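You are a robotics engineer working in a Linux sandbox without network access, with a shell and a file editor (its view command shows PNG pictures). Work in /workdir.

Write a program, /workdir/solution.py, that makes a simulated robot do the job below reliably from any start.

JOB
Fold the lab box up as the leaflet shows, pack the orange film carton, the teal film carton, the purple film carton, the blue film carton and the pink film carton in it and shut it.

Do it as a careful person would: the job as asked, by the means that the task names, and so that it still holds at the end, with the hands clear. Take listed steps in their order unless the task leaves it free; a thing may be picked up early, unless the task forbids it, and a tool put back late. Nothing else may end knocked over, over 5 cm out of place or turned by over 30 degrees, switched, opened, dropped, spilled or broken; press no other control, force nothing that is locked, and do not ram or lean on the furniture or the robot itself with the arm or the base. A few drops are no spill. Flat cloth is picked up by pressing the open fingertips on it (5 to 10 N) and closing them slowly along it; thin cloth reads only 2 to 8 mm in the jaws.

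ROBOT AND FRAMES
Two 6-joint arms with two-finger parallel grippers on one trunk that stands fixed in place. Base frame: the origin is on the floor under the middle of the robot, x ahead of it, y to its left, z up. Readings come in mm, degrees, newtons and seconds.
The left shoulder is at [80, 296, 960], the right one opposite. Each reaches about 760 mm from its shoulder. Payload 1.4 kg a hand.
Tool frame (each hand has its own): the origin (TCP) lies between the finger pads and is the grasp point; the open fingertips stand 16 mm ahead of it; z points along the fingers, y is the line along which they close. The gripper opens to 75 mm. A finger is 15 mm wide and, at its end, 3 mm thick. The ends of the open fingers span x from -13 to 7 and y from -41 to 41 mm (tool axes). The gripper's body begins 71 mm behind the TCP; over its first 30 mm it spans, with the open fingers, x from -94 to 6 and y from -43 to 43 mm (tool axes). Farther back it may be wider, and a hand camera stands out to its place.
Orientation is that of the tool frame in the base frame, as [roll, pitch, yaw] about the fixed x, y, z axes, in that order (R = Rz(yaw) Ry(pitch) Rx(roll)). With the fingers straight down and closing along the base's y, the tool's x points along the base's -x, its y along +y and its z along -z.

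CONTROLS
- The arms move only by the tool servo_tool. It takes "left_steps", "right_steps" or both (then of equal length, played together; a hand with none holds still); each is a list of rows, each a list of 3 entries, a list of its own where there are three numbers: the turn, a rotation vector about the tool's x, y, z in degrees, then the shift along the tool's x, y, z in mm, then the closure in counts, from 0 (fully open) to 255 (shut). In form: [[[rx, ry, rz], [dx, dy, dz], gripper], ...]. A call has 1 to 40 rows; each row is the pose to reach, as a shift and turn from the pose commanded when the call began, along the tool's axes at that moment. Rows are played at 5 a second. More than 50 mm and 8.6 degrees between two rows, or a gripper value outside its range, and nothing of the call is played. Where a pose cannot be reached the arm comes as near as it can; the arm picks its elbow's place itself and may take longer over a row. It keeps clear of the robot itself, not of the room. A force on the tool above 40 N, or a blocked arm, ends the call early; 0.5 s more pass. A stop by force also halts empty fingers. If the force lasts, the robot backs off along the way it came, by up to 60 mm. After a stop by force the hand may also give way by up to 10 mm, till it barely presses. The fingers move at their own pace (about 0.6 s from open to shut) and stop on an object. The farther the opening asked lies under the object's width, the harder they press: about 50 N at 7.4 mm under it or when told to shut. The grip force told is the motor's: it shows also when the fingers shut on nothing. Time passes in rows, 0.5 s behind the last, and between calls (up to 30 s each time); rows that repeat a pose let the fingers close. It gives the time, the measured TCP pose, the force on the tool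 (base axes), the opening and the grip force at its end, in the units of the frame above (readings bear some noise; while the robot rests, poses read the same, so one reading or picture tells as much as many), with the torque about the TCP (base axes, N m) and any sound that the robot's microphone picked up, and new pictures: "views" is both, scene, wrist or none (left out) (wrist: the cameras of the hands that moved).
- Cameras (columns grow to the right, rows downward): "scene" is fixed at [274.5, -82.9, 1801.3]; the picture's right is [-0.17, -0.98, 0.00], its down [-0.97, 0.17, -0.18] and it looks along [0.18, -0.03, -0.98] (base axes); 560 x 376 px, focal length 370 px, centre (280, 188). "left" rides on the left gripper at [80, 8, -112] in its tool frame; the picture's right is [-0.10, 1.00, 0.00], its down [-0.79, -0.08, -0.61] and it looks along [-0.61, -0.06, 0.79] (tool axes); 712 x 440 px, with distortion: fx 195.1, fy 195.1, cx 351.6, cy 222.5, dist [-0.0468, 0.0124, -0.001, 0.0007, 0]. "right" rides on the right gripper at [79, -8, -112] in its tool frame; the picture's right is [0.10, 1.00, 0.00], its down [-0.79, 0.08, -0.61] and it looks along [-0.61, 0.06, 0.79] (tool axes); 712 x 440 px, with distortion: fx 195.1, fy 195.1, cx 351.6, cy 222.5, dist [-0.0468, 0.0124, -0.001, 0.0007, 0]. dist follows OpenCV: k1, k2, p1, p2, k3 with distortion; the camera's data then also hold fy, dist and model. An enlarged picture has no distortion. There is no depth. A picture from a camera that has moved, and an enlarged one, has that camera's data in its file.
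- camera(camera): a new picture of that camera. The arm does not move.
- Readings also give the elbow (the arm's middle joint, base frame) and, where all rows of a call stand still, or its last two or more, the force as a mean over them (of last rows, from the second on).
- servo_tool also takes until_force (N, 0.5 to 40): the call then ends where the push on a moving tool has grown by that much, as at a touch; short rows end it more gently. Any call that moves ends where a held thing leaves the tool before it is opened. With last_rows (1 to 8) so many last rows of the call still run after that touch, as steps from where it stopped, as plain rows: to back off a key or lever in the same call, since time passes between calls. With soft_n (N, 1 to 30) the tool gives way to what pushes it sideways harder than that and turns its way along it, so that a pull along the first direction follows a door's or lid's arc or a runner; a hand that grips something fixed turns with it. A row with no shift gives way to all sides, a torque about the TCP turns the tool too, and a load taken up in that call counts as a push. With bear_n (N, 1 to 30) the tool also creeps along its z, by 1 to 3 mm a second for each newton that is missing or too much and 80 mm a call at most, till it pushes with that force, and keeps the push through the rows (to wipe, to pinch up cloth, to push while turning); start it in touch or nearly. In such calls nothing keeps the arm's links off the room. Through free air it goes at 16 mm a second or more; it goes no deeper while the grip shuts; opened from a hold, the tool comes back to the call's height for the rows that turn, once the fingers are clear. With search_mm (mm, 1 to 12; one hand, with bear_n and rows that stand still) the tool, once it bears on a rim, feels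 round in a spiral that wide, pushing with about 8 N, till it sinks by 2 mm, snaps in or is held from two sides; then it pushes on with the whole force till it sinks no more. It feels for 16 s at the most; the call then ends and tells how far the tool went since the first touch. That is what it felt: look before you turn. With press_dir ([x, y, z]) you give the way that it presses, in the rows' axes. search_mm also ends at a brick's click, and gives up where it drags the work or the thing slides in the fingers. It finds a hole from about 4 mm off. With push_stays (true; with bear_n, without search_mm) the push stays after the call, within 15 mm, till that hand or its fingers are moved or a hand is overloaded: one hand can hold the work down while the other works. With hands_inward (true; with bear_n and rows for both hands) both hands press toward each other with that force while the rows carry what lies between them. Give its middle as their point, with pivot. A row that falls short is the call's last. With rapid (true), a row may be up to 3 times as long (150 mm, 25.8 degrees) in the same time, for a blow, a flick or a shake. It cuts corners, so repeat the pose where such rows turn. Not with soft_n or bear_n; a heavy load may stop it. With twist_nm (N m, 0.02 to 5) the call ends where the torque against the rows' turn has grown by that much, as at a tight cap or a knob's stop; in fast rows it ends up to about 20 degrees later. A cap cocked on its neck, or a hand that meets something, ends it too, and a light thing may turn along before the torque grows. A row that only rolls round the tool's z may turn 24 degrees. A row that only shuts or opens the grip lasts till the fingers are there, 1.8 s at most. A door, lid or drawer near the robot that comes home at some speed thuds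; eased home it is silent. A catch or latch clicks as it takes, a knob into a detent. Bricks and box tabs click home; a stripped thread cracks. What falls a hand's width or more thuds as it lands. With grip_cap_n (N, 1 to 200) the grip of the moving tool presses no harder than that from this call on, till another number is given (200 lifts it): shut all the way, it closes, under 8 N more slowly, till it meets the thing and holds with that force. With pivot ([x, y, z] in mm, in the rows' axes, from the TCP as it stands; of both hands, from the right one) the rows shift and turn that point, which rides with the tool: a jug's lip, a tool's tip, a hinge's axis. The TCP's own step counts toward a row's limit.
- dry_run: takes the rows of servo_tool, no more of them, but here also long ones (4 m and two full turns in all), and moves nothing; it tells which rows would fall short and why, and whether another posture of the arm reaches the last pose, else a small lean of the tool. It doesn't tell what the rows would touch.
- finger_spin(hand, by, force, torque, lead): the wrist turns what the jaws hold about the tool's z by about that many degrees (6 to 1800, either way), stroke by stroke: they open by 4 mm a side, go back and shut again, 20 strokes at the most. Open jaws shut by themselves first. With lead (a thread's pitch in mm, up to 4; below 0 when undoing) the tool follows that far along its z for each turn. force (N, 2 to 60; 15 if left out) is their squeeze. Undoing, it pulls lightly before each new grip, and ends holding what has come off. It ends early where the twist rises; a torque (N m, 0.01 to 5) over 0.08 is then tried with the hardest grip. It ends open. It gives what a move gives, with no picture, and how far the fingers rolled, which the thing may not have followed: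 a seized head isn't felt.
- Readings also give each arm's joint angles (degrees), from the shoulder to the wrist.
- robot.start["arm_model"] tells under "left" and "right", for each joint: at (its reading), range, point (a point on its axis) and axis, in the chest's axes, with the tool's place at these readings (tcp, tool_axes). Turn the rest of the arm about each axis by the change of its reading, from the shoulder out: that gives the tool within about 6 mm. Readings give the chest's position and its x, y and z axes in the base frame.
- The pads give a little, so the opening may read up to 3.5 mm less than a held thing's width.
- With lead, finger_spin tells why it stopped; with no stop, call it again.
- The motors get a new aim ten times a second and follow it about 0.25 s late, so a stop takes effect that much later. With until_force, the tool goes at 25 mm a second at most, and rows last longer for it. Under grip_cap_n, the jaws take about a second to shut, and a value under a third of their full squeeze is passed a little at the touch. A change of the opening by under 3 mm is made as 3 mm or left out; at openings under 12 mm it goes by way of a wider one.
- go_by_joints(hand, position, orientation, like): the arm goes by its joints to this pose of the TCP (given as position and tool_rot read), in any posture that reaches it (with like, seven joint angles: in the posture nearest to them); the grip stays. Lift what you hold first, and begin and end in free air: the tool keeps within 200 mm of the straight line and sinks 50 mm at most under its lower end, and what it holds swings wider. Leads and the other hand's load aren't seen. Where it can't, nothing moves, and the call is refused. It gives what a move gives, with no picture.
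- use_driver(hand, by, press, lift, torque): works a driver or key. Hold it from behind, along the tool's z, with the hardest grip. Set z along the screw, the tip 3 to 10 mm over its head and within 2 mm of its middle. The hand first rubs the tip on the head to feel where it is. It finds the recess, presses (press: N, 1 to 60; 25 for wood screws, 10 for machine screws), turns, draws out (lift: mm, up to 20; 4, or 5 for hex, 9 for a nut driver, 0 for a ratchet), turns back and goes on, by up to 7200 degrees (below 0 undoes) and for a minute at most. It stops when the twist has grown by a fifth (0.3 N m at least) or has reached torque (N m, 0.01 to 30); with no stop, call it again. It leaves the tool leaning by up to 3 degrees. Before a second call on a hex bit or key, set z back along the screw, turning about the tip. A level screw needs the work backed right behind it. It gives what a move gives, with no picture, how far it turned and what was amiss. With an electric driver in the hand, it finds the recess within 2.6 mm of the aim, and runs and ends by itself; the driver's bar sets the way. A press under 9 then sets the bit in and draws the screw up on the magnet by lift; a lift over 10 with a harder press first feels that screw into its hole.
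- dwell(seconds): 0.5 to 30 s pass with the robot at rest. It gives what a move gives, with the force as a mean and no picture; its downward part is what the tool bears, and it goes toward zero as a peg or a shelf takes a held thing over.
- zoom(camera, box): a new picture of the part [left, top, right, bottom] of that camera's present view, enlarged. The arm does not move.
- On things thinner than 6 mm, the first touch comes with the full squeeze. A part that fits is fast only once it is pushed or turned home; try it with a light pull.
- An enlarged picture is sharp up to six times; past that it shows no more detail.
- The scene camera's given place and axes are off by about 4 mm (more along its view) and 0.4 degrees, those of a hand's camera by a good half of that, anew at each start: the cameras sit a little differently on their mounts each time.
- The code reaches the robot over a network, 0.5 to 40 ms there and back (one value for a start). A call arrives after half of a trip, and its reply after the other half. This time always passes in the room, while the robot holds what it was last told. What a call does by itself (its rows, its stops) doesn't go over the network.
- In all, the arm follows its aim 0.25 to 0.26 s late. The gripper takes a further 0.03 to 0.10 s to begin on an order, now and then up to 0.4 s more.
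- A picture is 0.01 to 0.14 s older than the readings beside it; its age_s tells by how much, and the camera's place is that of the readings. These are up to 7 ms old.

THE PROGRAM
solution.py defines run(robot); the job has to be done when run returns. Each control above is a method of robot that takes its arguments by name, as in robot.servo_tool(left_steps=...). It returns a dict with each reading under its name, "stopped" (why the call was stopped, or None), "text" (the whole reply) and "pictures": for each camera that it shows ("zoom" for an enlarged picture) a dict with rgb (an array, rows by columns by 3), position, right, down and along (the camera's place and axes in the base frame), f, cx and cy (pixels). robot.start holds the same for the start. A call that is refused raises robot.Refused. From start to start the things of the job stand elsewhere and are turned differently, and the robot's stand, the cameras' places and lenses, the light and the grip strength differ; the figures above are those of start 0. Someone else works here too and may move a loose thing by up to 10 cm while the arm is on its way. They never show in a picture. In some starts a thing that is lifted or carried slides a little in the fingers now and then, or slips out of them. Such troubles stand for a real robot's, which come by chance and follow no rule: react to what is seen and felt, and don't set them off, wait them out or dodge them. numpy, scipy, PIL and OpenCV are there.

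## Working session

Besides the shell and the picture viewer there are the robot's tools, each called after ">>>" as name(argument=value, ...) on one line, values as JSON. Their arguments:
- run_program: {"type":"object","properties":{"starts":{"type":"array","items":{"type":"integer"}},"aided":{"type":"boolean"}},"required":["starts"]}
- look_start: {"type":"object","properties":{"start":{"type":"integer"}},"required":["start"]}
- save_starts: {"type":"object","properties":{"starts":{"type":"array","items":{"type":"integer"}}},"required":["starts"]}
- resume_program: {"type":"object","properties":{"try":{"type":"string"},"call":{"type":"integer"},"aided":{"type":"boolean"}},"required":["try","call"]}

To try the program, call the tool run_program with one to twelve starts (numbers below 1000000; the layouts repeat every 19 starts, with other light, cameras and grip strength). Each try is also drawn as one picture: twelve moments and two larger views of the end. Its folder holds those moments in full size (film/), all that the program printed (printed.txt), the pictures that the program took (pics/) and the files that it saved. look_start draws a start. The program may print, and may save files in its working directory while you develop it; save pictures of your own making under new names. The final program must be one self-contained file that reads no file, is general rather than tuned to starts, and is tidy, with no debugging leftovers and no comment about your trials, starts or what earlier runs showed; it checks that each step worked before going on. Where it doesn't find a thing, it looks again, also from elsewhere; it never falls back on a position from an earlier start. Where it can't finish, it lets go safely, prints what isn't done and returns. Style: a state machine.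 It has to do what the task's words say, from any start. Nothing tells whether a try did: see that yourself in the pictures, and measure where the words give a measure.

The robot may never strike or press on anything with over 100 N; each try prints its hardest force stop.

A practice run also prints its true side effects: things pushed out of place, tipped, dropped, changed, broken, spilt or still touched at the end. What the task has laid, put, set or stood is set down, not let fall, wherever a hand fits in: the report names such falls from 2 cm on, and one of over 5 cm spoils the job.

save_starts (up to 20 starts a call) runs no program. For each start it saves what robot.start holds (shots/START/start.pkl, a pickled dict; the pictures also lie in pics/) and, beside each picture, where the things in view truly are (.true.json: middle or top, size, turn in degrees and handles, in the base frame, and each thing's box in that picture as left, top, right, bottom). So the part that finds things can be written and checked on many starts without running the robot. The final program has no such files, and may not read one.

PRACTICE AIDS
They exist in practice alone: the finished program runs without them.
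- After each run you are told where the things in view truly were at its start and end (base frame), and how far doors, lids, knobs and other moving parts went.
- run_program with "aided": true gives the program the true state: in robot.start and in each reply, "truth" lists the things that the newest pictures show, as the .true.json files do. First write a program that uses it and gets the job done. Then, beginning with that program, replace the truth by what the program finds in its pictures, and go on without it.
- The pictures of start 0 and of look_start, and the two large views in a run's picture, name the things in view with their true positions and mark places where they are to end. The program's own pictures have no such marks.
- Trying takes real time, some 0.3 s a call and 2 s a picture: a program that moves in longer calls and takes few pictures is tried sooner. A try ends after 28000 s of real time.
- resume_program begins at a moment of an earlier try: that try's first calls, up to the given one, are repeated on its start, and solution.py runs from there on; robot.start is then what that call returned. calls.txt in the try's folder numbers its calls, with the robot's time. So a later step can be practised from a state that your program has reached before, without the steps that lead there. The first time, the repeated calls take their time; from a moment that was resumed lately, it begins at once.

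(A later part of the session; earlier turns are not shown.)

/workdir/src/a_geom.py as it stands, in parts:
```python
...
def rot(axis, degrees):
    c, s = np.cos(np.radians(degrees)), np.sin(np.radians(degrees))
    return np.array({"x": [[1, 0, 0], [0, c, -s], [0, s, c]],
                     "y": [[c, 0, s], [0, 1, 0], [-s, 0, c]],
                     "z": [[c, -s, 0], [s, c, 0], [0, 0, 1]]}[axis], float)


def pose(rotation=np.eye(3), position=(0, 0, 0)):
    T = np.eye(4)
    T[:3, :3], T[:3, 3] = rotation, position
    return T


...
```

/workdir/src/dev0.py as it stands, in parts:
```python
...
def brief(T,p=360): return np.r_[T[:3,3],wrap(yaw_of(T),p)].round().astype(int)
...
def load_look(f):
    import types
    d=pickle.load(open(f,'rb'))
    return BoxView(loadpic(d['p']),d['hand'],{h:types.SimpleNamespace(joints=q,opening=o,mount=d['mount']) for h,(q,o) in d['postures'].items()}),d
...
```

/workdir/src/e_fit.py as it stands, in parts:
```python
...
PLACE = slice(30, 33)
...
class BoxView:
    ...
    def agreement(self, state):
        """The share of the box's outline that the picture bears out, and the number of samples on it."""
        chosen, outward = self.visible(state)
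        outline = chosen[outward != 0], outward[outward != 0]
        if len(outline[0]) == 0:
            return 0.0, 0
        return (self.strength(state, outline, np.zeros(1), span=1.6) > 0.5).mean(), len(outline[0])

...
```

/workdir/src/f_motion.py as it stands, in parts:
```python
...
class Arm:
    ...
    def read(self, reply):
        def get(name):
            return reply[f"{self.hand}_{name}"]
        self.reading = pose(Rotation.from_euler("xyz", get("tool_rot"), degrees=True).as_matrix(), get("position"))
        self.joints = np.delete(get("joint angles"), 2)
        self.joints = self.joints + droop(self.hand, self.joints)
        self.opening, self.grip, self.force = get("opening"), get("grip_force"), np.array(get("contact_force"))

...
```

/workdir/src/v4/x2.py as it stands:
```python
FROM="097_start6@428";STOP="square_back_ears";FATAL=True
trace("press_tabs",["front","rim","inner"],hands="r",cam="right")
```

```bash
cd /workdir && cat src/g_sight.py && cat src/x2.py && cat mk && ls src tools
```

```text
# ---------------------------------------------------------------- top views of the table

CELL = 4.0
GRID = np.dstack(np.broadcast_arrays(*np.meshgrid(np.arange(100, 760, CELL), np.arange(-520, 560, CELL)), TABLE))


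def top_view(view, state):
    """For each cell of the table's grid: its pixel in a view, and whether the view shows it."""
    camera = view.camera(state)
    pixels = view.picture.project(apply(inverse(camera), GRID))
    shown = view.picture.holds(pixels) & (unit(GRID - camera[:3, 3])[..., 2] < -0.3)
    shown[shown] = first_hit(view.hands(state), camera[:3, 3], GRID[shown]) > 1
    return pixels, shown


def footprint(shapes, corner=GRID[0, 0], size=GRID.shape[:2]):
    """The cells under the convex hulls of sets of points."""
    cells = np.zeros(size, np.uint8)
    for points in shapes:
        cv2.fillConvexPoly(cells, cv2.convexHull(np.int32(np.round((np.array(points)[:, :2] - corner[:2]) / CELL))), 1)
    return cells > 0


def widened(cells, margin):
    return cv2.distanceTransform(np.uint8(~cells), cv2.DIST_L2, 5) <= margin / CELL


def seek_box(view, state, yaws):
    """x, y and yaw at which the box best covers the warm colours of a top view."""
    pixels, shown = top_view(view, state)
    warmth, eye = sample(view.features[..., 0].copy(), pixels), view.camera(state)[:3, 3]
    card = np.float32(shown * (np.clip((warmth - np.percentile(warmth[shown], 25)) / 0.12, 0, 1) - 0.5))
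    found, trial = [], state.copy()
    for yaw in yaws:
        trial[PLACE][2] = yaw
        shadows = [eye + (corners - eye) * (TABLE - eye[2]) / np.minimum(corners[:, 2:] - eye[2], -20)
                   for corners in panel_corners(trial)]
        shape = footprint(shadows, state[PLACE] - 100 * CELL, (201, 201))
        pattern = np.float32(shape - 2.0 * (widened(shape, 24) & ~widened(shape, 5)))
        match = cv2.filter2D(card, -1, pattern, borderType=cv2.BORDER_CONSTANT)
        found.append((match.max(), *GRID.reshape(-1, 3)[match.argmax(), :2], yaw))
    return max(found)[1:]


class TableMap:
    """Where the table's top is free, and points on what else stands there, such as the boards at its back."""

    BOARD_SLOPE = np.tan(np.radians(62))

    def __init__(self, views, blank, cartons):
        """`blank` and `cartons` list the corners of what is known to lie on the table."""
        contrast, count = np.zeros((2, *GRID.shape[:2]))
        solids = np.array([solid(corners, 9) for corners in cartons])
        for view, state in views:
            pixels, shown = top_view(view, state)
            shown[shown] = first_hit(solids, view.camera(state)[:3, 3], GRID[shown]) > 1
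            shown = ~widened(~shown | footprint(blank), 12)
            light = np.log(sample(cv2.GaussianBlur(view.picture.rgb, (0, 0), 0.8), pixels) + 8)
            contrast += shown * cv2.morphologyEx(light, cv2.MORPH_GRADIENT, np.ones((3, 3))).max(-1)
            count += shown
        self.seen, self.edges = count > 0, contrast > 0.11 * count
        x, y = GRID[..., 0], GRID[..., 1]
        rightmost = np.vstack(cartons)[:, 1].min()
        off_right, off_near = self.past_line(-y, x - 500, 250, -rightmost - 15), self.past_line(-x, y, 300, -300)
        off = (y < rightmost if off_right is None else off_right > 0) | (x < 250 if off_near is None else off_near > 0)
        self.top, heights = ~off, np.zeros_like(x)
        for middle in range(-300, 450, 60):
            past = self.past_line(x, y - middle, 120, 530)
            if past is not None:
                board = (past > 0) & (np.abs(y - middle) < 120)
                gap = widened(footprint(cartons) & (past > 5 * CELL), 20).any(1)
                foot = binary_opening((self.edges & (np.abs(past - CELL) < 2 * CELL)).any(1) & ~gap,
                                      np.ones(9))[:, None]
                off, heights = off | board, np.maximum(heights, board * foot * (past - CELL) * self.BOARD_SLOPE)
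        clutter = (contrast > 0.4 * count + 0.2) & ~widened(off, 20) & ~widened(footprint(blank + cartons), 35)
        self.free = ~widened(off, 6) & ~widened(clutter, 24) & ~widened(~self.seen & (y > 330), 10) & (x > 245)
        heights = np.maximum(heights, 70 * ~widened(~clutter, 12))
        self.obstacles = np.dstack([x, y, TABLE + heights])[::2, ::2][((heights > 0) & (heights < 330))[::2, ::2]]

    def past_line(self, outward, along, span, start):
        """How far each cell lies past the first straight edge that runs across `outward`; None without one."""
        lines = []
        for slope in np.linspace(-0.12, 0.12, 17):
            past = outward + slope * along - start
            cells = self.seen & (np.abs(along) < span) & (past > 0)
            steps = np.int32(past[cells] / CELL)
            shares = np.bincount(steps, self.edges[cells]) / np.maximum(np.bincount(steps), span / CELL)
            lines += [(step - 10 * shares[step], slope, step) for step in np.flatnonzero(shares > 0.75)]
        if not lines:
            return None
        _, slope, step = min(lines)
        return outward + slope * along - start - step * CELL


# ---------------------------------------------------------------- keeping track of the box

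PLAY_SPREAD = np.array([0.15, 0.15, 0.2, 0.4, 0.4, 0.4])


def usual_errors(hand):
    """Mean and covariance of an arm's lasting errors. They turn the hand by some degrees,
    but at the arm's home they hardly shift it."""
    T, points, axes = chain(hand, joints_for(hand, pose(DOWN, (350, 300 * SIDE[hand], 950)))[0])
    mixing = np.eye(9)
    mixing[6:, :6] = -np.radians(np.cross(axes, T[:3, 3] - points)).T
    mixing = mixing * (0.5, 0.5, 0.7, 3, 3, 3, 2, 1.5, 2.5)
    return np.array([0, -1, 0.7, -0.6, 0, 0, 3, 0, 0]), mixing @ mixing.T


class Sight:
    """What is known of the box and of the arms' errors: a Kalman filter on the hand cameras' pictures."""

    def __init__(self, rig):
        self.rig = rig
        self.state = np.zeros(ANGLES.stop)
        spreads = np.r_[NO_ERROR, PLAY_SPREAD, NO_ERROR, PLAY_SPREAD, 99, 99, 30, [0.05] * len(PANELS)]
        self.covariance = np.diag(spreads ** 2)
        for hand, part in OFFSET.items():
            self.state[part], self.covariance[part, part] = usual_errors(hand)
        self.postures = {hand: arm.joints for hand, arm in rig.arms.items()}

    @property
    def box(self):
        return on_table(*self.state[PLACE])

    @property
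    def angles(self):
        return dict(zip(PANELS, self.state[ANGLES]))

    def doubt(self, part, spread):
        index = np.arange(ANGLES.stop)[part]
        self.covariance[index, index] += np.square(spread)

    def expect(self, angles, spread=3.0):
        for name, angle in angles.items():
            self.state[ANGLE[name]] = angle
            self.covariance[ANGLE[name]] = self.covariance[:, ANGLE[name]] = 0
            self.doubt(ANGLE[name], spread)

    def view(self, hand):
        """Take a picture. What was learnt about the play in another posture fades, and folded creases creep."""
        view = BoxView(self.rig.picture(hand), hand, self.rig.arms)
        joints, play = self.rig.arms[hand].joints, PLAY[hand]
        kept = 0.85 * np.exp(-np.linalg.norm(joints - self.postures[hand]) / 60)
        self.postures[hand] = joints
        self.state[play] *= kept
        self.covariance[play] *= kept
        self.covariance[:, play] *= kept
        self.doubt(play, PLAY_SPREAD * np.sqrt(1 - kept ** 2))
        self.doubt(ANGLES, 1.0 * (np.abs(self.state[ANGLES]) > 8))
        return view

    def fit(self, view, prior, moved, loose):
        """First the panels whose angles are known, then each loose one, then all together."""
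        covariance = self.covariance.copy()
        covariance[PLACE, PLACE] += np.diag([moved, moved, moved / 3]) ** 2
        weight, firm = np.linalg.inv(covariance), ~CARRIES[[PANEL_NAMES.index(name) for name in loose]].any(0)
        unsure = moved > 9 or covariance.diagonal()[OFFSET[view.hand]][:6].max() > 0.6
        state = view.refine(prior, prior, weight, (30, 18) * bool(unsure) + (9, 4.5, 2.5), firm)[0]
        for ranges in [loose] if "lid" in loose else [{name: loose[name]} for name in loose]:
            state = view.sweep(state, ranges)
        state, information = view.refine(state, prior, weight, (2.5, 1.5))
        return (*view.agreement(state), state, information)

    def look(self, hand, loose=None, moved=3.0, turned_by=30):
        """Fit the box to a new picture. `loose` gives the range of each crease that was worked on, `moved` how far
        the box may have gone. If it is not about there, it is sought all over the table.
        Returns the view, or None if it does not show the box."""
        view, loose = self.view(hand), loose or {}
        for name, (low, high) in loose.items():
            self.expect({name: (low + high) / 2}, (high - low) / 2)
        fits = [self.fit(view, self.state, moved, loose)]
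        if fits[0][0] < 0.7:
            elsewhere = self.state.copy()
            elsewhere[PLACE] = seek_box(view, elsewhere, elsewhere[PLACE][2] + np.arange(-turned_by, turned_by + 1, 5))
            fits.append(self.fit(view, elsewhere, 60, loose))
        share, count, state, information = max(fits, key=lambda fit: fit[0])
        self.last = view, state
        if share < 0.55 or count < 20:
            return None
        self.state, self.covariance = state, np.linalg.inv(information)
        self.rig.arms[hand].error = state[OFFSET[hand]] + 0.6 * np.r_[state[PLAY[hand]], 0, 0, 0]
        return view

    def redone(self, view, state):
        """An earlier fit of the box at rest, with the arm's errors changed to agree with the box's known place."""
        camera = self.box @ inverse(on_table(*state[PLACE])) @ view.camera(state)
        state = self.state.copy()
        state[PLAY[view.hand]] = (joints_for(view.hand, camera @ inverse(view.mount), state[OFFSET[view.hand]])[0]
                                  - view.postures[view.hand][0])
        return state
def go(tag):
    for a in JOB.rig.arms.values(): a.forget_command()
    JOB.folder.lid_bent=True
    trace('swing_lid',['back','lid','flap','near side','far side','far wing'],'')
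    JOB.run(tag)
#!/bin/bash
# ./mk 'STOP="x";FROM="074_start5@100"' [extra.py]
cd /workdir; cat src/[a-z]_*.py src/dev0.py src/dev1.py > solution.py; echo "$1" >> solution.py; [ -n "$2" ] && cat src/$2.py >> solution.py; python3 -m py_compile solution.py
src:
a_geom.py
b_model.py
c_picture.py
d_tips.py
dev0.py
dev1.py
e1.py
e2.py
e3.py
e4.py
e5.py
e6.py
e7.py
e8.py
e_fit.py
f_motion.py
g_sight.py
h_cartons.py
k_fold.py
m_pack.py
old
s1.py
v1
v2
v3
v4
x1.py
x2.py
x3.py
x4.py
z_job.py

tools:
bare.py
boxx.py
cal.py
cam.py
camfit.py
camstat.py
camstat2.py
cf.py
clicks.py
colfit.py
dry.py
ed.py
env.py
errfit.py
fr.py
free.py
glob_fit.py
grid2.py
hand.py
handrect.py
kinfit.py
lay2.py
layouts.py
lidstat.py
lidstat2.py
loosestat.py
mont.py
ov.py
pics.py
plot.py
pm.py
pnp0.py
rect.py
replay.py
rimstat.py
s1.py
shots.py
shutstats.py
slides.py
sweep.py
t1.py
t2.py
t3.py
t4.py
tm.py
tv.py
wrap.py
```

```bash
cd /workdir && cat src/dev0.py src/dev1.py | cut -c1-220
```

```text
import pickle, time, sys, os, traceback, copy
np.set_printoptions(precision=1,suppress=True,linewidth=200)
LOG=open('log.txt','w');VERB=0;STOP=FROM=None;FATAL=True;PICKS=30
def log(*a): print(*a,file=LOG,flush=True)
NAMES={'left side':'far side','right side':'near side','front wall':'front','wall top':'rim','inner wall':'inner','back wall':'back','lid flap':'flap','lid':'lid','left lid wing':'far wing','right lid wing':'near wing','
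def ab(n): return n if ' ' not in n else ''.join(w[0] for w in n.split()).upper()
class Spy:
    def __init__(s,robot): s.r=robot;s.start=robot.start;s.Refused=robot.Refused;s.n=0;s.t=0;s.ang={};s.things={};s.seen=[];s.G=np.eye(4);s.note(robot.start)
    def note(s,r):
        s.t=r.get('time_s',s.t)
        if r.get('truth'): s.seen=[NAMES[t['name'][8:]] for t in r['truth'] if t['name'][8:] in NAMES]
        for t in r.get('truth',[]):
            s.things[t['name']]=t
            if t['name'][8:] in NAMES: s.ang[NAMES[t['name'][8:]]]=t['now']
    def true(s,n):
        t=s.things.get(n if n=='lab box' else n+' film carton')
        return np.eye(4) if t is None else s.G@pose(rot('z',t['yaw']-180),t['centre'][:2]+[t['foot_top_z'][0]])
    def __getattr__(s,f):
        def call(**k):
            r=getattr(s.r,f)(**k);s.n+=1;s.note(r)
            for l in r['text'].split('\n'):
                if not l.startswith(('stops so','time','left_','right_','chest','left joints','right joints')) and f not in('camera','zoom','dry_run'): log('  TEXT',s.n,l.replace('the commanded pose is now the measured o
            return r
        return call
def where(tb=None): return '>'.join(f.name for f in (tb or traceback.extract_stack()) if f.name not in('_run_module_as_main','_run_code','_run_module_code','run_path','run','<module>','<genexpr>','move_together','play','
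def brief(T,p=360): return np.r_[T[:3,3],wrap(yaw_of(T),p)].round().astype(int)
def wrapm(cls,name,after=None,before=None):
    f=getattr(cls,name)
    def w(self,*a,**k):
        if before: before(self,*a,**k)
        r=f(self,*a,**k)
        if after: after(self,r,*a,**k)
        return r
    setattr(cls,name,w)
def flat(o):
    if isinstance(o,(Job,Rig,Sight,Folder,Packer,Arm,Aim,TableMap)): return ('OBJ',type(o).__name__,{k:flat(v) for k,v in vars(o).items() if k not in('robot','last') and not(k in('rig','sight') and not isinstance(o,Job))
    return {k:flat(v) for k,v in o.items()} if isinstance(o,dict) else o
def unflat(o):
    if isinstance(o,tuple) and len(o)==3 and isinstance(o[0],str) and o[0]=='OBJ':
        c=globals()[o[1]];x=c.__new__(c);vars(x).update({k:unflat(v) for k,v in o[2].items()});return x
    return {k:unflat(v) for k,v in o.items()} if isinstance(o,dict) else o
def save(tag,say=1):
    pickle.dump((flat(JOB),{k:v for k,v in vars(S).items() if k not in('r','start','Refused')},tag),open('st_%d.pkl'%S.n,'wb'));tag and say and log('#',tag,S.n,'t=%d'%S.t)
def restore(f,robot):
    global S,JOB
    j,s,tag=pickle.load(open(f,'rb'));S=Spy(robot);vars(S).update(s);JOB=unflat(j);JOB.rig.robot=S
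    for o in(JOB.sight,JOB.folder,JOB.packer): o.rig=JOB.rig
    JOB.folder.sight=JOB.packer.sight=JOB.sight;return tag
class Halt(Exception): pass
def overlay(view,state,k=2):
    im=cv2.resize(np.clip(255*(view.picture.rgb/np.percentile(view.picture.rgb,98))**.7,0,255).astype(np.uint8),None,fx=k,fy=k,interpolation=cv2.INTER_CUBIC)
    e=view.visible(state)
    if len(e[0]):
        u=view.locate(state,e[0])[1];g=view.strength(state,e,np.array([0.]))[:,0]
        for p,o,v in zip(u,e[1],g): cv2.circle(im,tuple(np.int32(((p+.5)*k-.5)*8)),7,((0,255,0) if o else (0,200,255)) if v>.4 else ((255,0,0) if o else (0,0,255)),-1,cv2.LINE_AA,3)
    return im
def packpic(p): return {**vars(p),'rgb':cv2.imencode('.png',p.rgb.astype(np.uint8))[1]}
def loadpic(d): p=Picture.__new__(Picture);vars(p).update(d);p.rgb=np.float32(cv2.imdecode(p.rgb,1));return p
def load_look(f):
    import types
    d=pickle.load(open(f,'rb'))
    return BoxView(loadpic(d['p']),d['hand'],{h:types.SimpleNamespace(joints=q,opening=o,mount=d['mount']) for h,(q,o) in d['postures'].items()}),d
def instrument():
    pre={}
    def b(self,hand,*a,**k): pre.update(prior=self.state.copy(),cov=self.covariance.copy(),old=dict(self.postures),args=(a,k))
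    def a(self,ok,hand,loose=None,*a,**k):
        view,state=self.last;loose=loose or {}
        pickle.dump(dict(pre,pic=0,p=packpic(view.picture),hand=hand,mount=view.mount,postures=view.postures,state=state,ang=dict(S.ang),seen=S.seen,things=S.things,G=S.G,where=where()),open('look_%d.pkl'%S.n,'wb'))
        g,n=view.agreement(state);d=brief(inverse(S.true('lab box'))@on_table(*state[PLACE]))[[0,1,3]]*bool(S.things)
        bad=['%s %.0f/%s'%(ab(k),state[ANGLE[k]],'%.0f'%S.ang[k] if k in S.seen else '?') for k in PANELS if k in loose or k in S.seen and abs(state[ANGLE[k]]-S.ang[k])>6 and k not in('rim','inner')]
        if VERB or bad or g<.7 or not ok or (abs(d).max()>6 and 'survey' not in where()): log('  look',S.n,hand[0],'' if ok else 'NO','%.2f'%g,n,d if abs(d).max()>3 else '',*bad)
    wrapm(Sight,'look',a,b)
    def enter(name):
        def f(self):
            if name=='clear_space' and S.things and np.allclose(S.G,np.eye(4)): log(' box',(brief(self.sight.box)-brief(S.true('lab box')))[[0,1,3]],*[(brief(T)-brief(S.true(n)))[:2] for n,T in self.packer.cartons.items(
            save(name) if name!=pre.get('st') else save(name,0);pre['st']=name
            if name==STOP: raise Halt
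        return f
    for n in 'clear_space place_blank fold_sides fold_ears roll_front_wall square_back_ears crease_lid raise_back_wall pack shut check_lid'.split(): wrapm(Job,n,None,enter(n))
    def tr(self):
        e=sys.exc_info()[1];log('TROUBLE',S.n,e,where(traceback.extract_tb(e.__traceback__)) if e else '')
        if FATAL: raise Halt
    wrapm(Job,'withdraw',None,tr)
    wrapm(Folder,'lay_over',None,lambda s,n,t:log(' lay',ab(n),round(t)))
    wrapm(Folder,'swing_ear',None,lambda s,n,t:log(' ear',ab(n),round(t)))
    wrapm(Packer,'pick',lambda s,r,n,g:not r and log('  -> no','%.1f'%s.rig.arms[g.hand].opening),lambda s,n,g:log(' pick',S.n,n,g.hand[0],'cost',g.cost,brief(s.cartons[n])))
    wrapm(Packer,'pull',lambda s,r,n,*a:log('  ->',brief(s.cartons[n],180),brief(S.true(n),180)),lambda s,n,h,t,w:log(' drag',S.n,n,brief(s.cartons[n],180),w.round(),'pitch %.0f'%np.degrees(np.arccos(-t[2,2]))))
    def put(s,r,h,n,held,lo,fin):
        if S.things: S.camera(camera=h)
        e=brief(inverse(fin)@S.true(n),180)*bool(S.things)
        if not r or abs(e).max()>6: log('  put',S.n,r,brief(fin),e)
    wrapm(Packer,'put',put)
    def ih(s,r,h,n,held):
        a=s.rig.arms[h];pickle.dump(dict(p=packpic(pre['pic']),mount=a.mount,name=n,held=held,tool=a.pose,true=S.true(n),t=S.things.get(n+' film carton'),opening=a.opening),open('hand_%d.pkl'%S.n,'wb'))
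        D=inverse(held)@r;e=brief(inverse(a.pose@r)@S.true(n),180)*bool(S.things)
        if abs(e).max()>7 or abs(D[:3,3]).max()>5 or S.things and S.things[n+' film carton']['tilt']>4: log('  held',S.n,D[:3,3],turn_of(D[:3,:3]).round(),*((brief(inverse(a.pose@r)@S.true(n),180),S.things[n+' film carto
    def cv(s,r,h):
        a=s.rig.arms[h];pickle.dump(dict(p=packpic(r[0]),camera=r[1],tool=a.pose,opening=a.opening,things=S.things,G=S.G,cartons=s.cartons,where=where(),state=s.sight.state),open('cam_%d.pkl'%S.n,'wb'))
    wrapm(Packer,'camera_view',cv)
    wrapm(Packer,'search',None,lambda s,*n:s.lost and not n and log(' search',*s.lost))
    def sj(s,h,o,rows=4,**k):
        if k.get('grip_cap_n')==8: log(' -> z%.0f,%.0f'%(tip_height(s.arms[h].aim.pose,s.arms[h].opening),(s.arms[h].pose-s.arms[h].aim.pose)[2,3]))
    wrapm(Rig,'set_jaws',None,sj)
    def cap(s,*a):
        pre['picks']=pre.get('picks',0)+1
        if pre['picks']>PICKS: raise Halt
    wrapm(Packer,'approach',None,cap)
    wrapm(Rig,'picture',lambda s,r,c:pre.update(pic=r));wrapm(Packer,'in_hand',ih)
def run(robot):
    global S,JOB
    import glob;instrument()
    try:
        if not FROM: S=Spy(robot);JOB=Job(S);JOB.run()
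        else:
            f='/workdir/runs/%s/st_%s.pkl'%tuple(FROM.split('@'));tag=restore(f,robot);JOB.rig.wait(.5);go(tag)
    except Halt: pass
    except Exception as e: log('CRASH',repr(e)[:300],[(f.name,f.lineno) for f in traceback.extract_tb(e.__traceback__)][1:])
    if S.things: S.camera(camera='scene')
    log('END',S.n,'t=%d'%S.t,*['%s %.0f'%(ab(k),v) for k,v in S.ang.items() if abs(v)>2])
def go(tag): JOB.run(tag)
_S=pickle.load(open('/workdir/view/col.pkl','rb'))[0];_S[1]=(0,-44,0,-110,27);_S[:,4]=np.maximum(_S[:,4],2)
_I=_S[:,0].astype(int);_d=np.flatnonzero(_I==1);_J=np.r_[_I,_I[_d]+1];_X=_S[np.r_[np.arange(len(_I)),_d],1:]
def spheres(h,T,o):
    q=joints_for(h,T)[0];_,P,X=chain(h,q);s=SIDE[h]
    F=[T@np.diag([1,s,1,1.])]+[T@shift(0,k*o/2,0)@np.diag([1,k,1,1.]) for k in(1,-1)]
    z=T[:3,2];x=X[4]*-s;F.append(pose(np.c_[x,np.cross(z,x),z],P[4]))
    z=unit(P[4]-P[3]);F.append(pose(np.c_[x,np.cross(z,x),z],P[4]))
    z=unit(P[3]-P[2]);y=X[3];F.append(pose(np.c_[np.cross(y,z),y,z],P[3]));F=np.array(F)[_J]
    return np.einsum('kij,kj->ki',F[:,:3,:3],_X[:,:3])+F[:,:3,3]
def gap(a,b): return (np.linalg.norm(a[...,:,None,:]-b[...,None,:,:],axis=-1)-_X[:,3][:,None]-_X[:,3]).min()
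def bodygap(a):
    k=_J<5;a=a[k];r=_X[k,3]
    return min((np.hypot(np.maximum(a[:,0]-163,0),np.maximum(abs(a[:,2]-841)-21,0))-r).min(),(np.hypot(a[:,0]-60,abs(a[:,1])-300)-60-r)[_J[k]<3].min())
def loaded(h,T,F,at=(0,0,16)):
    q=joints_for(h,T)[0];U,pts,axs=chain(h,q);return forward(h,q+np.degrees(np.cross(axs,apply(U,at)-pts)@np.array(F)/1000/STIFFNESS))
def lowgap(a): return (a[:,2]-_X[:,3]-740)[(_J==0)|(_J>2)].min()

def check(B,L,R):
    """L,R: lists of (T in box frame, opening, force in box frame)"""
    out=[];S={}
    for h,P in zip(HANDS,(L,R)):
        Ts=[(U,o) for T,o,F in P for U in (B@T,loaded(h,B@T,B[:3,:3]@np.array(F,float)))]
        S[h]=np.array([spheres(h,U,o) for U,o in Ts])
        out+=[h[0],round(min(joints_for(h,U)[1] for U,o in Ts)),round(min(bodygap(a) for a in S[h])),round(min(lowgap(a) for a in S[h][::2]))]
    return out+['gap',round(gap(S['left'][:,None],S['right'][None]))]
_play=Rig.play
def dplay(self,rows,options):
    worst={}
    for row in rows[::2]+rows[-1:]:
        for k in (0,1):
            Ts={h:((row[h][0] if k else row[h][1].pose),row[h][1].opening) if h in row else ((a.command if k else a.pose),a.opening) for h,a in self.arms.items()}
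            Sp={h:spheres(h,*Ts[h]) for h in HANDS}
            v={'gap':gap(*Sp.values())-8,'body':min(bodygap(Sp[h]) for h in row)-5,'joint':min(joints_for(h,Ts[h][0],NO_ERROR if k else self.arms[h].error)[1] for h in row)-2,'low':99 if k else min(lowgap(Sp[h]) for h in
            for n in v: worst[n]=min(worst.get(n,99),v[n])
    bad={n:round(v) for n,v in worst.items() if v<(-7 if n=='gap' else -1)}
    if bad: log('  TIGHT',S.n+1,bad,where())
    return _play(self,rows,options)
Rig.play=dplay
def trace(fn,names,hands='l',cam='left'):
    """log after each move inside function fn"""
    def a(rig,r,*a,**k):
        w=where()
        if not any(f in w for f in fn.split()) or 'travel' in w: return
        S.camera(camera=cam);B=inverse(S.true('lab box'));o=[]
        for h in HANDS:
            if h[0] in hands: m=rig.arms[h];o+=[h[0],apply(B@m.aim.pose,m.aim.at).round().astype(int),apply(B@m.pose,m.aim.at).round().astype(int),'o%.0f'%m.opening,m.force.round().astype(int)]
        save(None);log('  ',S.n,[round(S.ang[n]) if n in S.seen else None for n in names],*o,brief(S.true('lab box'))[[0,1,3]])
    wrapm(Rig,'move_together',a)
```

```bash
cd /workdir && cat src/e_fit.py; cat tools/ov.py
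```

```text
# ---------------------------------------------------------------- fitting the box to a picture
# One vector holds all that is estimated. For each arm: its lasting errors, and the play of its joints,
# which goes with the posture. For the box: x, y and yaw on the table, and every crease's angle.

OFFSET = {"left": slice(0, 9), "right": slice(15, 24)}
PLAY = {"left": slice(9, 15), "right": slice(24, 30)}
PLACE = slice(30, 33)
ANGLES = slice(33, 33 + len(PANELS))
ANGLE = {name: ANGLES.start + i for i, name in enumerate(PANELS)}


def on_table(x, y, yaw=0.0):
    return pose(rot("z", yaw), (x, y, TABLE))


def panel_places(state):
    poses = panel_poses(dict(zip(PANELS, state[ANGLES])))
    return on_table(*state[PLACE]) @ np.array([poses[name] for name in PANELS])


def panel_corners(state):
    return [apply(T, [(x, y, 0) for x, y in panel[3]]) for T, panel in zip(panel_places(state), PANELS.values())]


def edge_points(state):
    T = panel_places(state)[EDGE_PANEL]
    return np.einsum("nij,nj->ni", T[:, :3, :3], EDGE_POINT) + T[:, :3, 3]


class BoxView:
    """A hand camera's picture, compared with the edges that a state would show in it."""

    def __init__(self, picture, hand, arms):
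        self.picture, self.hand, self.mount = picture, hand, arms[hand].mount
        self.postures = {name: (arm.joints, arm.opening) for name, arm in arms.items()}
        rgb = cv2.GaussianBlur(picture.rgb, (0, 0), 0.5)
        light = rgb.sum(-1) + 20
        self.features = np.dstack([(rgb[..., 0] - rgb[..., 2]) / light, np.log(light)])

    def tool(self, state, hand):
        return chain(hand, self.postures[hand][0] + state[PLAY[hand]], state[OFFSET[hand]])

    def camera(self, state):
        return self.tool(state, self.hand)[0] @ self.mount

    def hands(self, state):
        return np.vstack([hand_solids(self.tool(state, hand)[0], self.postures[hand][1], hand != self.hand)
                          for hand in HANDS])

    def locate(self, state, chosen):
        """Points, pixels, pixel steps along a millimetre, and unit normals of the chosen edge samples."""
        T, into = panel_places(state)[EDGE_PANEL[chosen]], inverse(self.camera(state))
        points = np.einsum("nij,nj->ni", T[:, :3, :3], EDGE_POINT[chosen]) + T[:, :3, 3]
        onward = points + np.einsum("nij,nj->ni", T[:, :3, :3], EDGE_DIRECTION[chosen])
        pixels = self.picture.project(apply(into, points))
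        along = self.picture.project(apply(into, onward)) - pixels
        return points, pixels, along, unit(along[:, ::-1] * (1, -1) + 1e-9)

    def visible(self, state, panels=None):
        """The edge samples in sight, and for each the side on which the box ends there (0 within it)."""
        folded = (EDGE_CREASE < 0) | (state[ANGLES][EDGE_CREASE] > 20)
        chosen = np.flatnonzero(folded if panels is None else folded & panels[EDGE_PANEL])
        points, pixels, along, normals = self.locate(state, chosen)
        camera = self.camera(state)
        eye, box = camera[:3, 3], PANEL_SOLIDS @ np.linalg.inv(panel_places(state))
        keep = np.flatnonzero(self.picture.holds(pixels) & (np.linalg.norm(along, axis=1) > 0.2))
        keep = keep[first_hit(np.vstack([box, self.hands(state)]), eye, points[keep]) > 1]
        points = points[keep]
        aside = normals[keep] @ camera[:3, :2].T * ((points - eye) @ camera[:3, 2:3]) * 0.5 / self.picture.focal[0]
        ahead, behind = (np.isinf(first_hit(box, eye, points + k * aside))
                         & np.isinf(first_hit(box, eye, points + 6 * k * aside))
                         for k in (1, -1))
        return chosen[keep], ahead.astype(int) - behind

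    def strength(self, state, edges, offsets, span=0.75):
        """From 0 to 1, how much the picture looks like each edge at these offsets across it."""
        chosen, outward = edges
        _, pixels, along, normals = self.locate(state, chosen)
        across = pixels[:, None] + np.r_[offsets - span, offsets + span][:, None] * normals[:, None]
        values = sum(sample(self.features, across + k * along[:, None]) for k in (-2.7, -0.9, 0.9, 2.7)) / 4
        change = values[:, :len(offsets)] - values[:, len(offsets):]
        colour, light = np.maximum(change[..., 0] * outward[:, None], 0) / 0.03, np.abs(change[..., 1]) / 0.09
        contrast = np.where(outward[:, None] != 0, colour, light) ** 2
        return contrast / (1 + contrast)

    def shares(self, state, chosen):
        """Edge samples that fall on one another in the picture share one vote."""
        _, pixels, along, normals = self.locate(state, chosen)
        apart, spacing = pixels[:, None] - pixels, np.maximum(5 * np.linalg.norm(along, axis=1, keepdims=True), 4)
        across, lengthwise = (np.abs(apart @ axes[..., None])[..., 0] for axes in (normals, unit(along)))
        return 1 / (np.clip(1.5 - across / 1.5, 0, 1) * np.clip(1 - lengthwise / spacing, 0, 1)).sum(1)

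    def score(self, state, printed):
        """How well the edges show. Where print is in sight, which looks like edges, the outline counts for more."""
        chosen, outward = edges = self.visible(state)
        if len(chosen) == 0:
            return 0.0
        strength = self.strength(state, edges, np.array([-0.4, 0.4])).mean(1)
        return np.where(printed & (outward != 0), 2 * strength - 1, strength - 0.25) @ self.shares(state, chosen)

    def agreement(self, state):
        """The share of the box's outline that the picture bears out, and the number of samples on it."""
        chosen, outward = self.visible(state)
        outline = chosen[outward != 0], outward[outward != 0]
        if len(outline[0]) == 0:
            return 0.0, 0
        return (self.strength(state, outline, np.zeros(1), span=1.6) > 0.5).mean(), len(outline[0])

    def slopes(self, state, chosen):
        """How far each sample moves across its edge, in pixels, for each unit of the state."""
        points, pixels, _, normals = self.locate(state, chosen)
        into, panels = inverse(self.camera(state)), panel_places(state)
        per_mm = np.column_stack([((self.picture.project(apply(into, points + step)) - pixels) * normals).sum(1)
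                                  for step in 0.1 * np.eye(3)]) * 10

        def per_degree(centres, axes):
            return np.radians(np.cross(points, per_mm) @ axes.T - per_mm @ np.cross(axes, centres).T)

        centres = np.array([apply(T, (*p[1], CARD / 2)) for T, p in zip(panels, PANELS.values())])
        axes = np.array([T[:3, :2] @ p[2] for T, p in zip(panels, PANELS.values())])
        slopes = np.zeros((len(chosen), len(state)))
        slopes[:, PLAY[self.hand]] = -per_degree(*self.tool(state, self.hand)[1:])
        slopes[:, OFFSET[self.hand]] = np.column_stack([slopes[:, PLAY[self.hand]], -per_mm])
        slopes[:, PLACE] = np.column_stack([per_mm[:, :2], per_degree(centres[:1], np.eye(3)[2:])])
        slopes[:, ANGLES] = per_degree(centres, axes) * CARRIES[:, EDGE_PANEL[chosen]].T
        return slopes

    def refine(self, state, prior, weight, reaches, panels=None):
        """Draw the state onto the picture's edges, sought within ever shorter reaches (pixels).
        `weight` is the inverse covariance of the `prior`; the result's is returned with it."""
        information = weight
        for reach in reaches:
            chosen, outward = self.visible(state, panels)
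            if reach > 3:
                chosen, outward = chosen[outward != 0], outward[outward != 0]
            offsets = np.linspace(-1.5 * reach, 1.5 * reach, int(3 * reach) + 9)
            for _ in range(2 if len(chosen) else 0):
                strength = self.strength(state, (chosen, outward), offsets)
                left, middle, right = strength[:, :-2], strength[:, 1:-1], strength[:, 2:]
                peaks = middle * (middle >= np.maximum(left, right)) * np.exp(-0.5 * (offsets[1:-1] / reach) ** 2)
                best = np.arange(len(chosen)), peaks.argmax(1)
                lopsided = (left - right)[best] / (2 * (left - 2 * middle + right)[best] - 1e-6)
                miss = offsets[1:-1][best[1]] + np.clip(lopsided, -0.5, 0.5) * (offsets[1] - offsets[0])
                trust = (np.clip(peaks[best] - 0.2, 0, None) * np.where(outward != 0, 1.0, 0.5)
                         * self.shares(state, chosen))
                slopes, step = self.slopes(state, chosen), np.zeros(len(state))
                for tolerance in (reach, reach / 2, reach / 4 + 0.2, reach / 8 + 0.4):
                    weighted = slopes.T * trust / (1 + ((miss - slopes @ step) / tolerance) ** 2) ** 2
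                    information = weight + weighted @ slopes
                    step = np.linalg.solve(information, weighted @ miss + weight @ (prior - state))
                state = state + step
        return state, information

    def sweep(self, state, ranges):
        """The state with some creases at the angles, within their ranges, that fit the picture best."""
        steps = {"lid": 1, "back": 6, "flap": 10} if "lid" in ranges else {"back": 1}
        angles = list(product(*[np.linspace(low, high, int((high - low) / steps.get(name, 2)) + 1)
                                for name, (low, high) in ranges.items()]))
        trials = np.repeat([state], len(angles), axis=0)
        trials[:, [ANGLE[name] for name in ranges]] = angles
        return max(trials, key=lambda trial: self.score(trial, "lid" in ranges))
exec(open('/workdir/tools/env.py').read())
def crop(v,st,lab,W=520,H=400):
    im=overlay(v,st,2);u=v.locate(st,v.visible(st)[0])[1]*2;a,b=np.int32(np.maximum(u.min(0)-25,0)),np.int32(u.max(0)+25);im=im[a[1]:b[1],a[0]:b[0]]
    k=min(W/im.shape[1],H/im.shape[0]);im=cv2.resize(im,None,fx=k,fy=k,interpolation=cv2.INTER_AREA)[:H,:W];o=np.zeros((H,W,3),np.uint8);o[:im.shape[0],:im.shape[1]]=im;cv2.putText(o,lab,(3,14),0,.5,(255,255,0));return o
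def sheet(ims,c=3):
    c=min(c,len(ims))
    while len(ims)%c: ims.append(ims[0]*0)
    cv2.imwrite('view/m.png',np.vstack([np.hstack(ims[i:i+c]) for i in range(0,len(ims),c)])[...,::-1])
if __name__=='__main__':
  k=float(sys.argv[1]);ims=[]
  for a in sys.argv[2:]:
    r,n=a.split(':')
    for i in n.split(','):
        v,d=load_look('runs/%s_start%s/look_%s.pkl'%(*r.split('_'),i.rstrip('r')));st=pickle.load(open('view/replay_%s.pkl'%r,'rb'))[int(i[:-1])] if i[-1]=='r' else d['state'];ims.append(crop(v,st,r+':'+i,int(520*k),int(400*k)))
  sheet(ims,3 if k<=1 else 2)
```

```bash
cd /workdir && cat tools/env.py && cat > tools/t5.py <<'E'
exec(open('/workdir/tools/env.py').read())
import glob
for r in sorted(glob.glob('runs/13[0-9]_start*')):
    for f in sorted(glob.glob(r+'/look_*.pkl'),key=lambda f:int(f.split('_')[-1][:-4])):
        d=pickle.load(open(f,'rb'))
        if 'press_tabs' in d['where'] or ('235' in r and 'roll' in d['where']):
            v,d=load_look(f);g,n=v.agreement(d['state']);t=d['things'].get('lab box')
            tr=brief(d['G']@pose(rot('z',t['yaw']-180),t['centre'][:2]+[740])) if t else None
            print(r[5:],f.split('_')[-1][:-4],'%.2f'%g,n,d['prior'][PLACE].round(),(d['state']-d['prior'])[PLACE].round(),tr)
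E
python3 tools/t5.py
```

```text
import os,glob;os.chdir('/tmp')
for f in sorted(glob.glob('/workdir/src/[a-z]_*.py'))+['/workdir/src/dev0.py','/workdir/src/dev1.py']: exec(open(f).read())
os.chdir('/workdir')
133_start200 480 1.00 43 [394.  38.  -0.] [-1.  5. -1.] [395  39 740  -1]
133_start201 539 1.00 47 [403.  40.   1.] [ 3.  4. -1.] [407  38 740   0]
133_start202 422 1.00 44 [402.  37.  -1.] [ 2.  8. -1.] [405  40 740  -2]
133_start203 464 1.00 47 [392.  36.  -1.] [ 2.  6. -1.] [394  39 740  -2]
133_start204 421 1.00 45 [407.  41.   2.] [-1.  6. -0.] [407  43 740   2]
133_start206 383 1.00 43 [384.  37.   0.] [1. 1. 0.] [386  38 740   0]
133_start207 382 1.00 40 [401.  38.   0.] [-0.  4. -1.] [403  38 740   0]
133_start208 436 1.00 49 [397.  39.  -1.] [ 1.  2. -1.] [398  38 740  -2]
133_start209 423 0.96 50 [403.  39.  -1.] [-0.  2. -1.] [404  39 740  -2]
133_start210 450 1.00 41 [396.  39.  -0.] [ 1.  3. -1.] [400  41 740  -1]
133_start211 593 1.00 41 [393.  36.   0.] [ 0.  2. -0.] [394  36 740   0]
134_start205 398 1.00 42 [402.  39.   1.] [ 2.  2. -1.] [406  38 740   0]
134_start212 446 1.00 42 [397.  38.  -2.] [-1.  4. -0.] [397  40 740  -3]
134_start213 430 0.95 40 [400.  39.  -1.] [-1.  5. -1.] [400  39 740  -2]
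134_start215 411 1.00 45 [390.  38.  -1.] [-2.  6. -1.] [388  40 740  -2]
134_start218 436 1.00 64 [388.  37.  -2.] [-1.  4. -1.] [386  37 740  -2]
134_start219 458 1.00 41 [388.  38.  -1.] [0. 1. 1.] [393  37 740  -1]
134_start220 485 1.00 43 [409.  39.  -1.] [ 3.  4. -0.] [415  38 740  -2]
135_start205 396 0.95 43 [401.  41.   1.] [ 2.  3. -1.] [405  41 740   0]
135_start211 522 1.00 41 [393.  32.  -1.] [ 1.  5. -1.] [394  35 740  -2]
135_start213 434 1.00 42 [398.  37.  -1.] [ 1.  7. -1.] [401  38 740  -2]
135_start214 450 1.00 42 [396.  38.  -2.] [ 2.  2. -0.] [400  37 740  -3]
135_start216 411 1.00 37 [394.  36.   2.] [-2.  4. -0.] [392  39 740   1]
135_start217 504 1.00 44 [392.  41.  -1.] [-0.  6. -1.] [394  44 740  -2]
135_start218 417 1.00 42 [393.  37.   1.] [ 0.  3. -1.] [394  38 740   0]
135_start221 440 1.00 48 [405.  38.  -0.] [ 0.  8. -1.] [406  41 740  -1]
135_start222 410 1.00 45 [393.  38.  -1.] [-0.  4. -0.] [392  37 740  -1]
135_start223 406 1.00 45 [399.  41.  -1.] [-1.  7. -1.] [398  44 740  -1]
135_start224 423 1.00 45 [402.  39.  -0.] [ 1.  2. -0.] [405  39 740   0]
135_start225 464 1.00 41 [382.  38.  -0.] [ 0.  4. -1.] [382  41 740  -1]
136_start226 431 1.00 46 [401.  37.  -0.] [ 0.  3. -1.] [403  36 740  -1]
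136_start227 429 1.00 46 [399.  39.  -1.] [-1.  3. -1.] [399  40 740  -2]
136_start228 438 1.00 42 [403.  41.   0.] [ 0.  2. -0.] [405  41 740   0]
136_start229 420 0.98 46 [400.  37.   1.] [ 1.  6. -0.] [401  41 740   0]
136_start230 461 1.00 46 [397.  39.   0.] [ 0.  3. -0.] [396  40 740   0]
136_start231 483 1.00 65 [400.  38.  -3.] [-1.  3.  0.] [400  37 740  -3]
136_start232 431 0.98 42 [400.  39.  -1.] [-0.  4. -1.] [401  40 740  -2]
136_start233 460 1.00 49 [402.  41.   2.] [-1.  9. -1.] [402  47 740   1]
136_start234 408 1.00 41 [399.  37.  -1.] [-1.  6. -1.] [402  40 740  -2]
136_start235 391 0.99 161 [391.  35.   1.] [ 1.  0. -0.] [391  34 740   1]
136_start235 404 1.00 157 [392.  35.   1.] [-1.  0. -0.] [391  34 740   1]
136_start235 416 1.00 162 [392.  35.   1.] [ 1. -0. -0.] [392  33 740   0]
136_start235 430 0.32 53 [392.  35.   0.] [18.  1. 14.] [399 -63 740   9]
136_start235 479 0.25 136 [392.  35.   0.] [ -8. -30.   2.] [ 389 -138  740   14]
136_start235 482 0.84 83 [392.  35.   0.] [-24. -85.  19.] [ 389 -138  740   14]
136_start235 491 0.75 85 [368. -50.  19.] [  28. -122.   -5.] [ 388 -139  740   15]
136_start235 496 0.61 70 [ 396. -172.   15.] [ -12. -121.  -14.] [ 395 -221  740    7]
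136_start235 514 0.07 127 [ 384. -294.    0.] [-1.  0. -1.] [ 492 -107  740  -23]
136_start235 519 0.44 86 [ 384. -294.    0.] [-98. -20.   6.] [ 492 -107  740  -23]
136_start235 522 0.12 117 [ 384. -294.    0.] [-6. -8. 11.] [ 492 -107  740  -23]
136_start235 525 0.24 142 [ 384. -294.    0.] [-31.  -4. -90.] [ 492 -107  740  -23]
136_start235 534 0.07 120 [ 384. -294.    0.] [-1.  0. -1.] [ 492 -107  740  -23]
136_start235 539 0.37 175 [ 384. -294.    0.] [ 0. -1. -0.] [ 492 -107  740  -23]
136_start235 542 0.07 122 [ 384. -294.    0.] [ -4. -21.  19.] [ 492 -107  740  -23]
136_start235 545 0.29 113 [ 384. -294.    0.] [-31.  -4. -90.] [ 492 -107  740  -23]
136_start236 503 1.00 45 [394.  38.  -1.] [-1.  6. -1.] [392  40 740  -2]
136_start237 432 1.00 43 [391.  39.  -1.] [ 0.  4. -0.] [394  41 740  -2]
```

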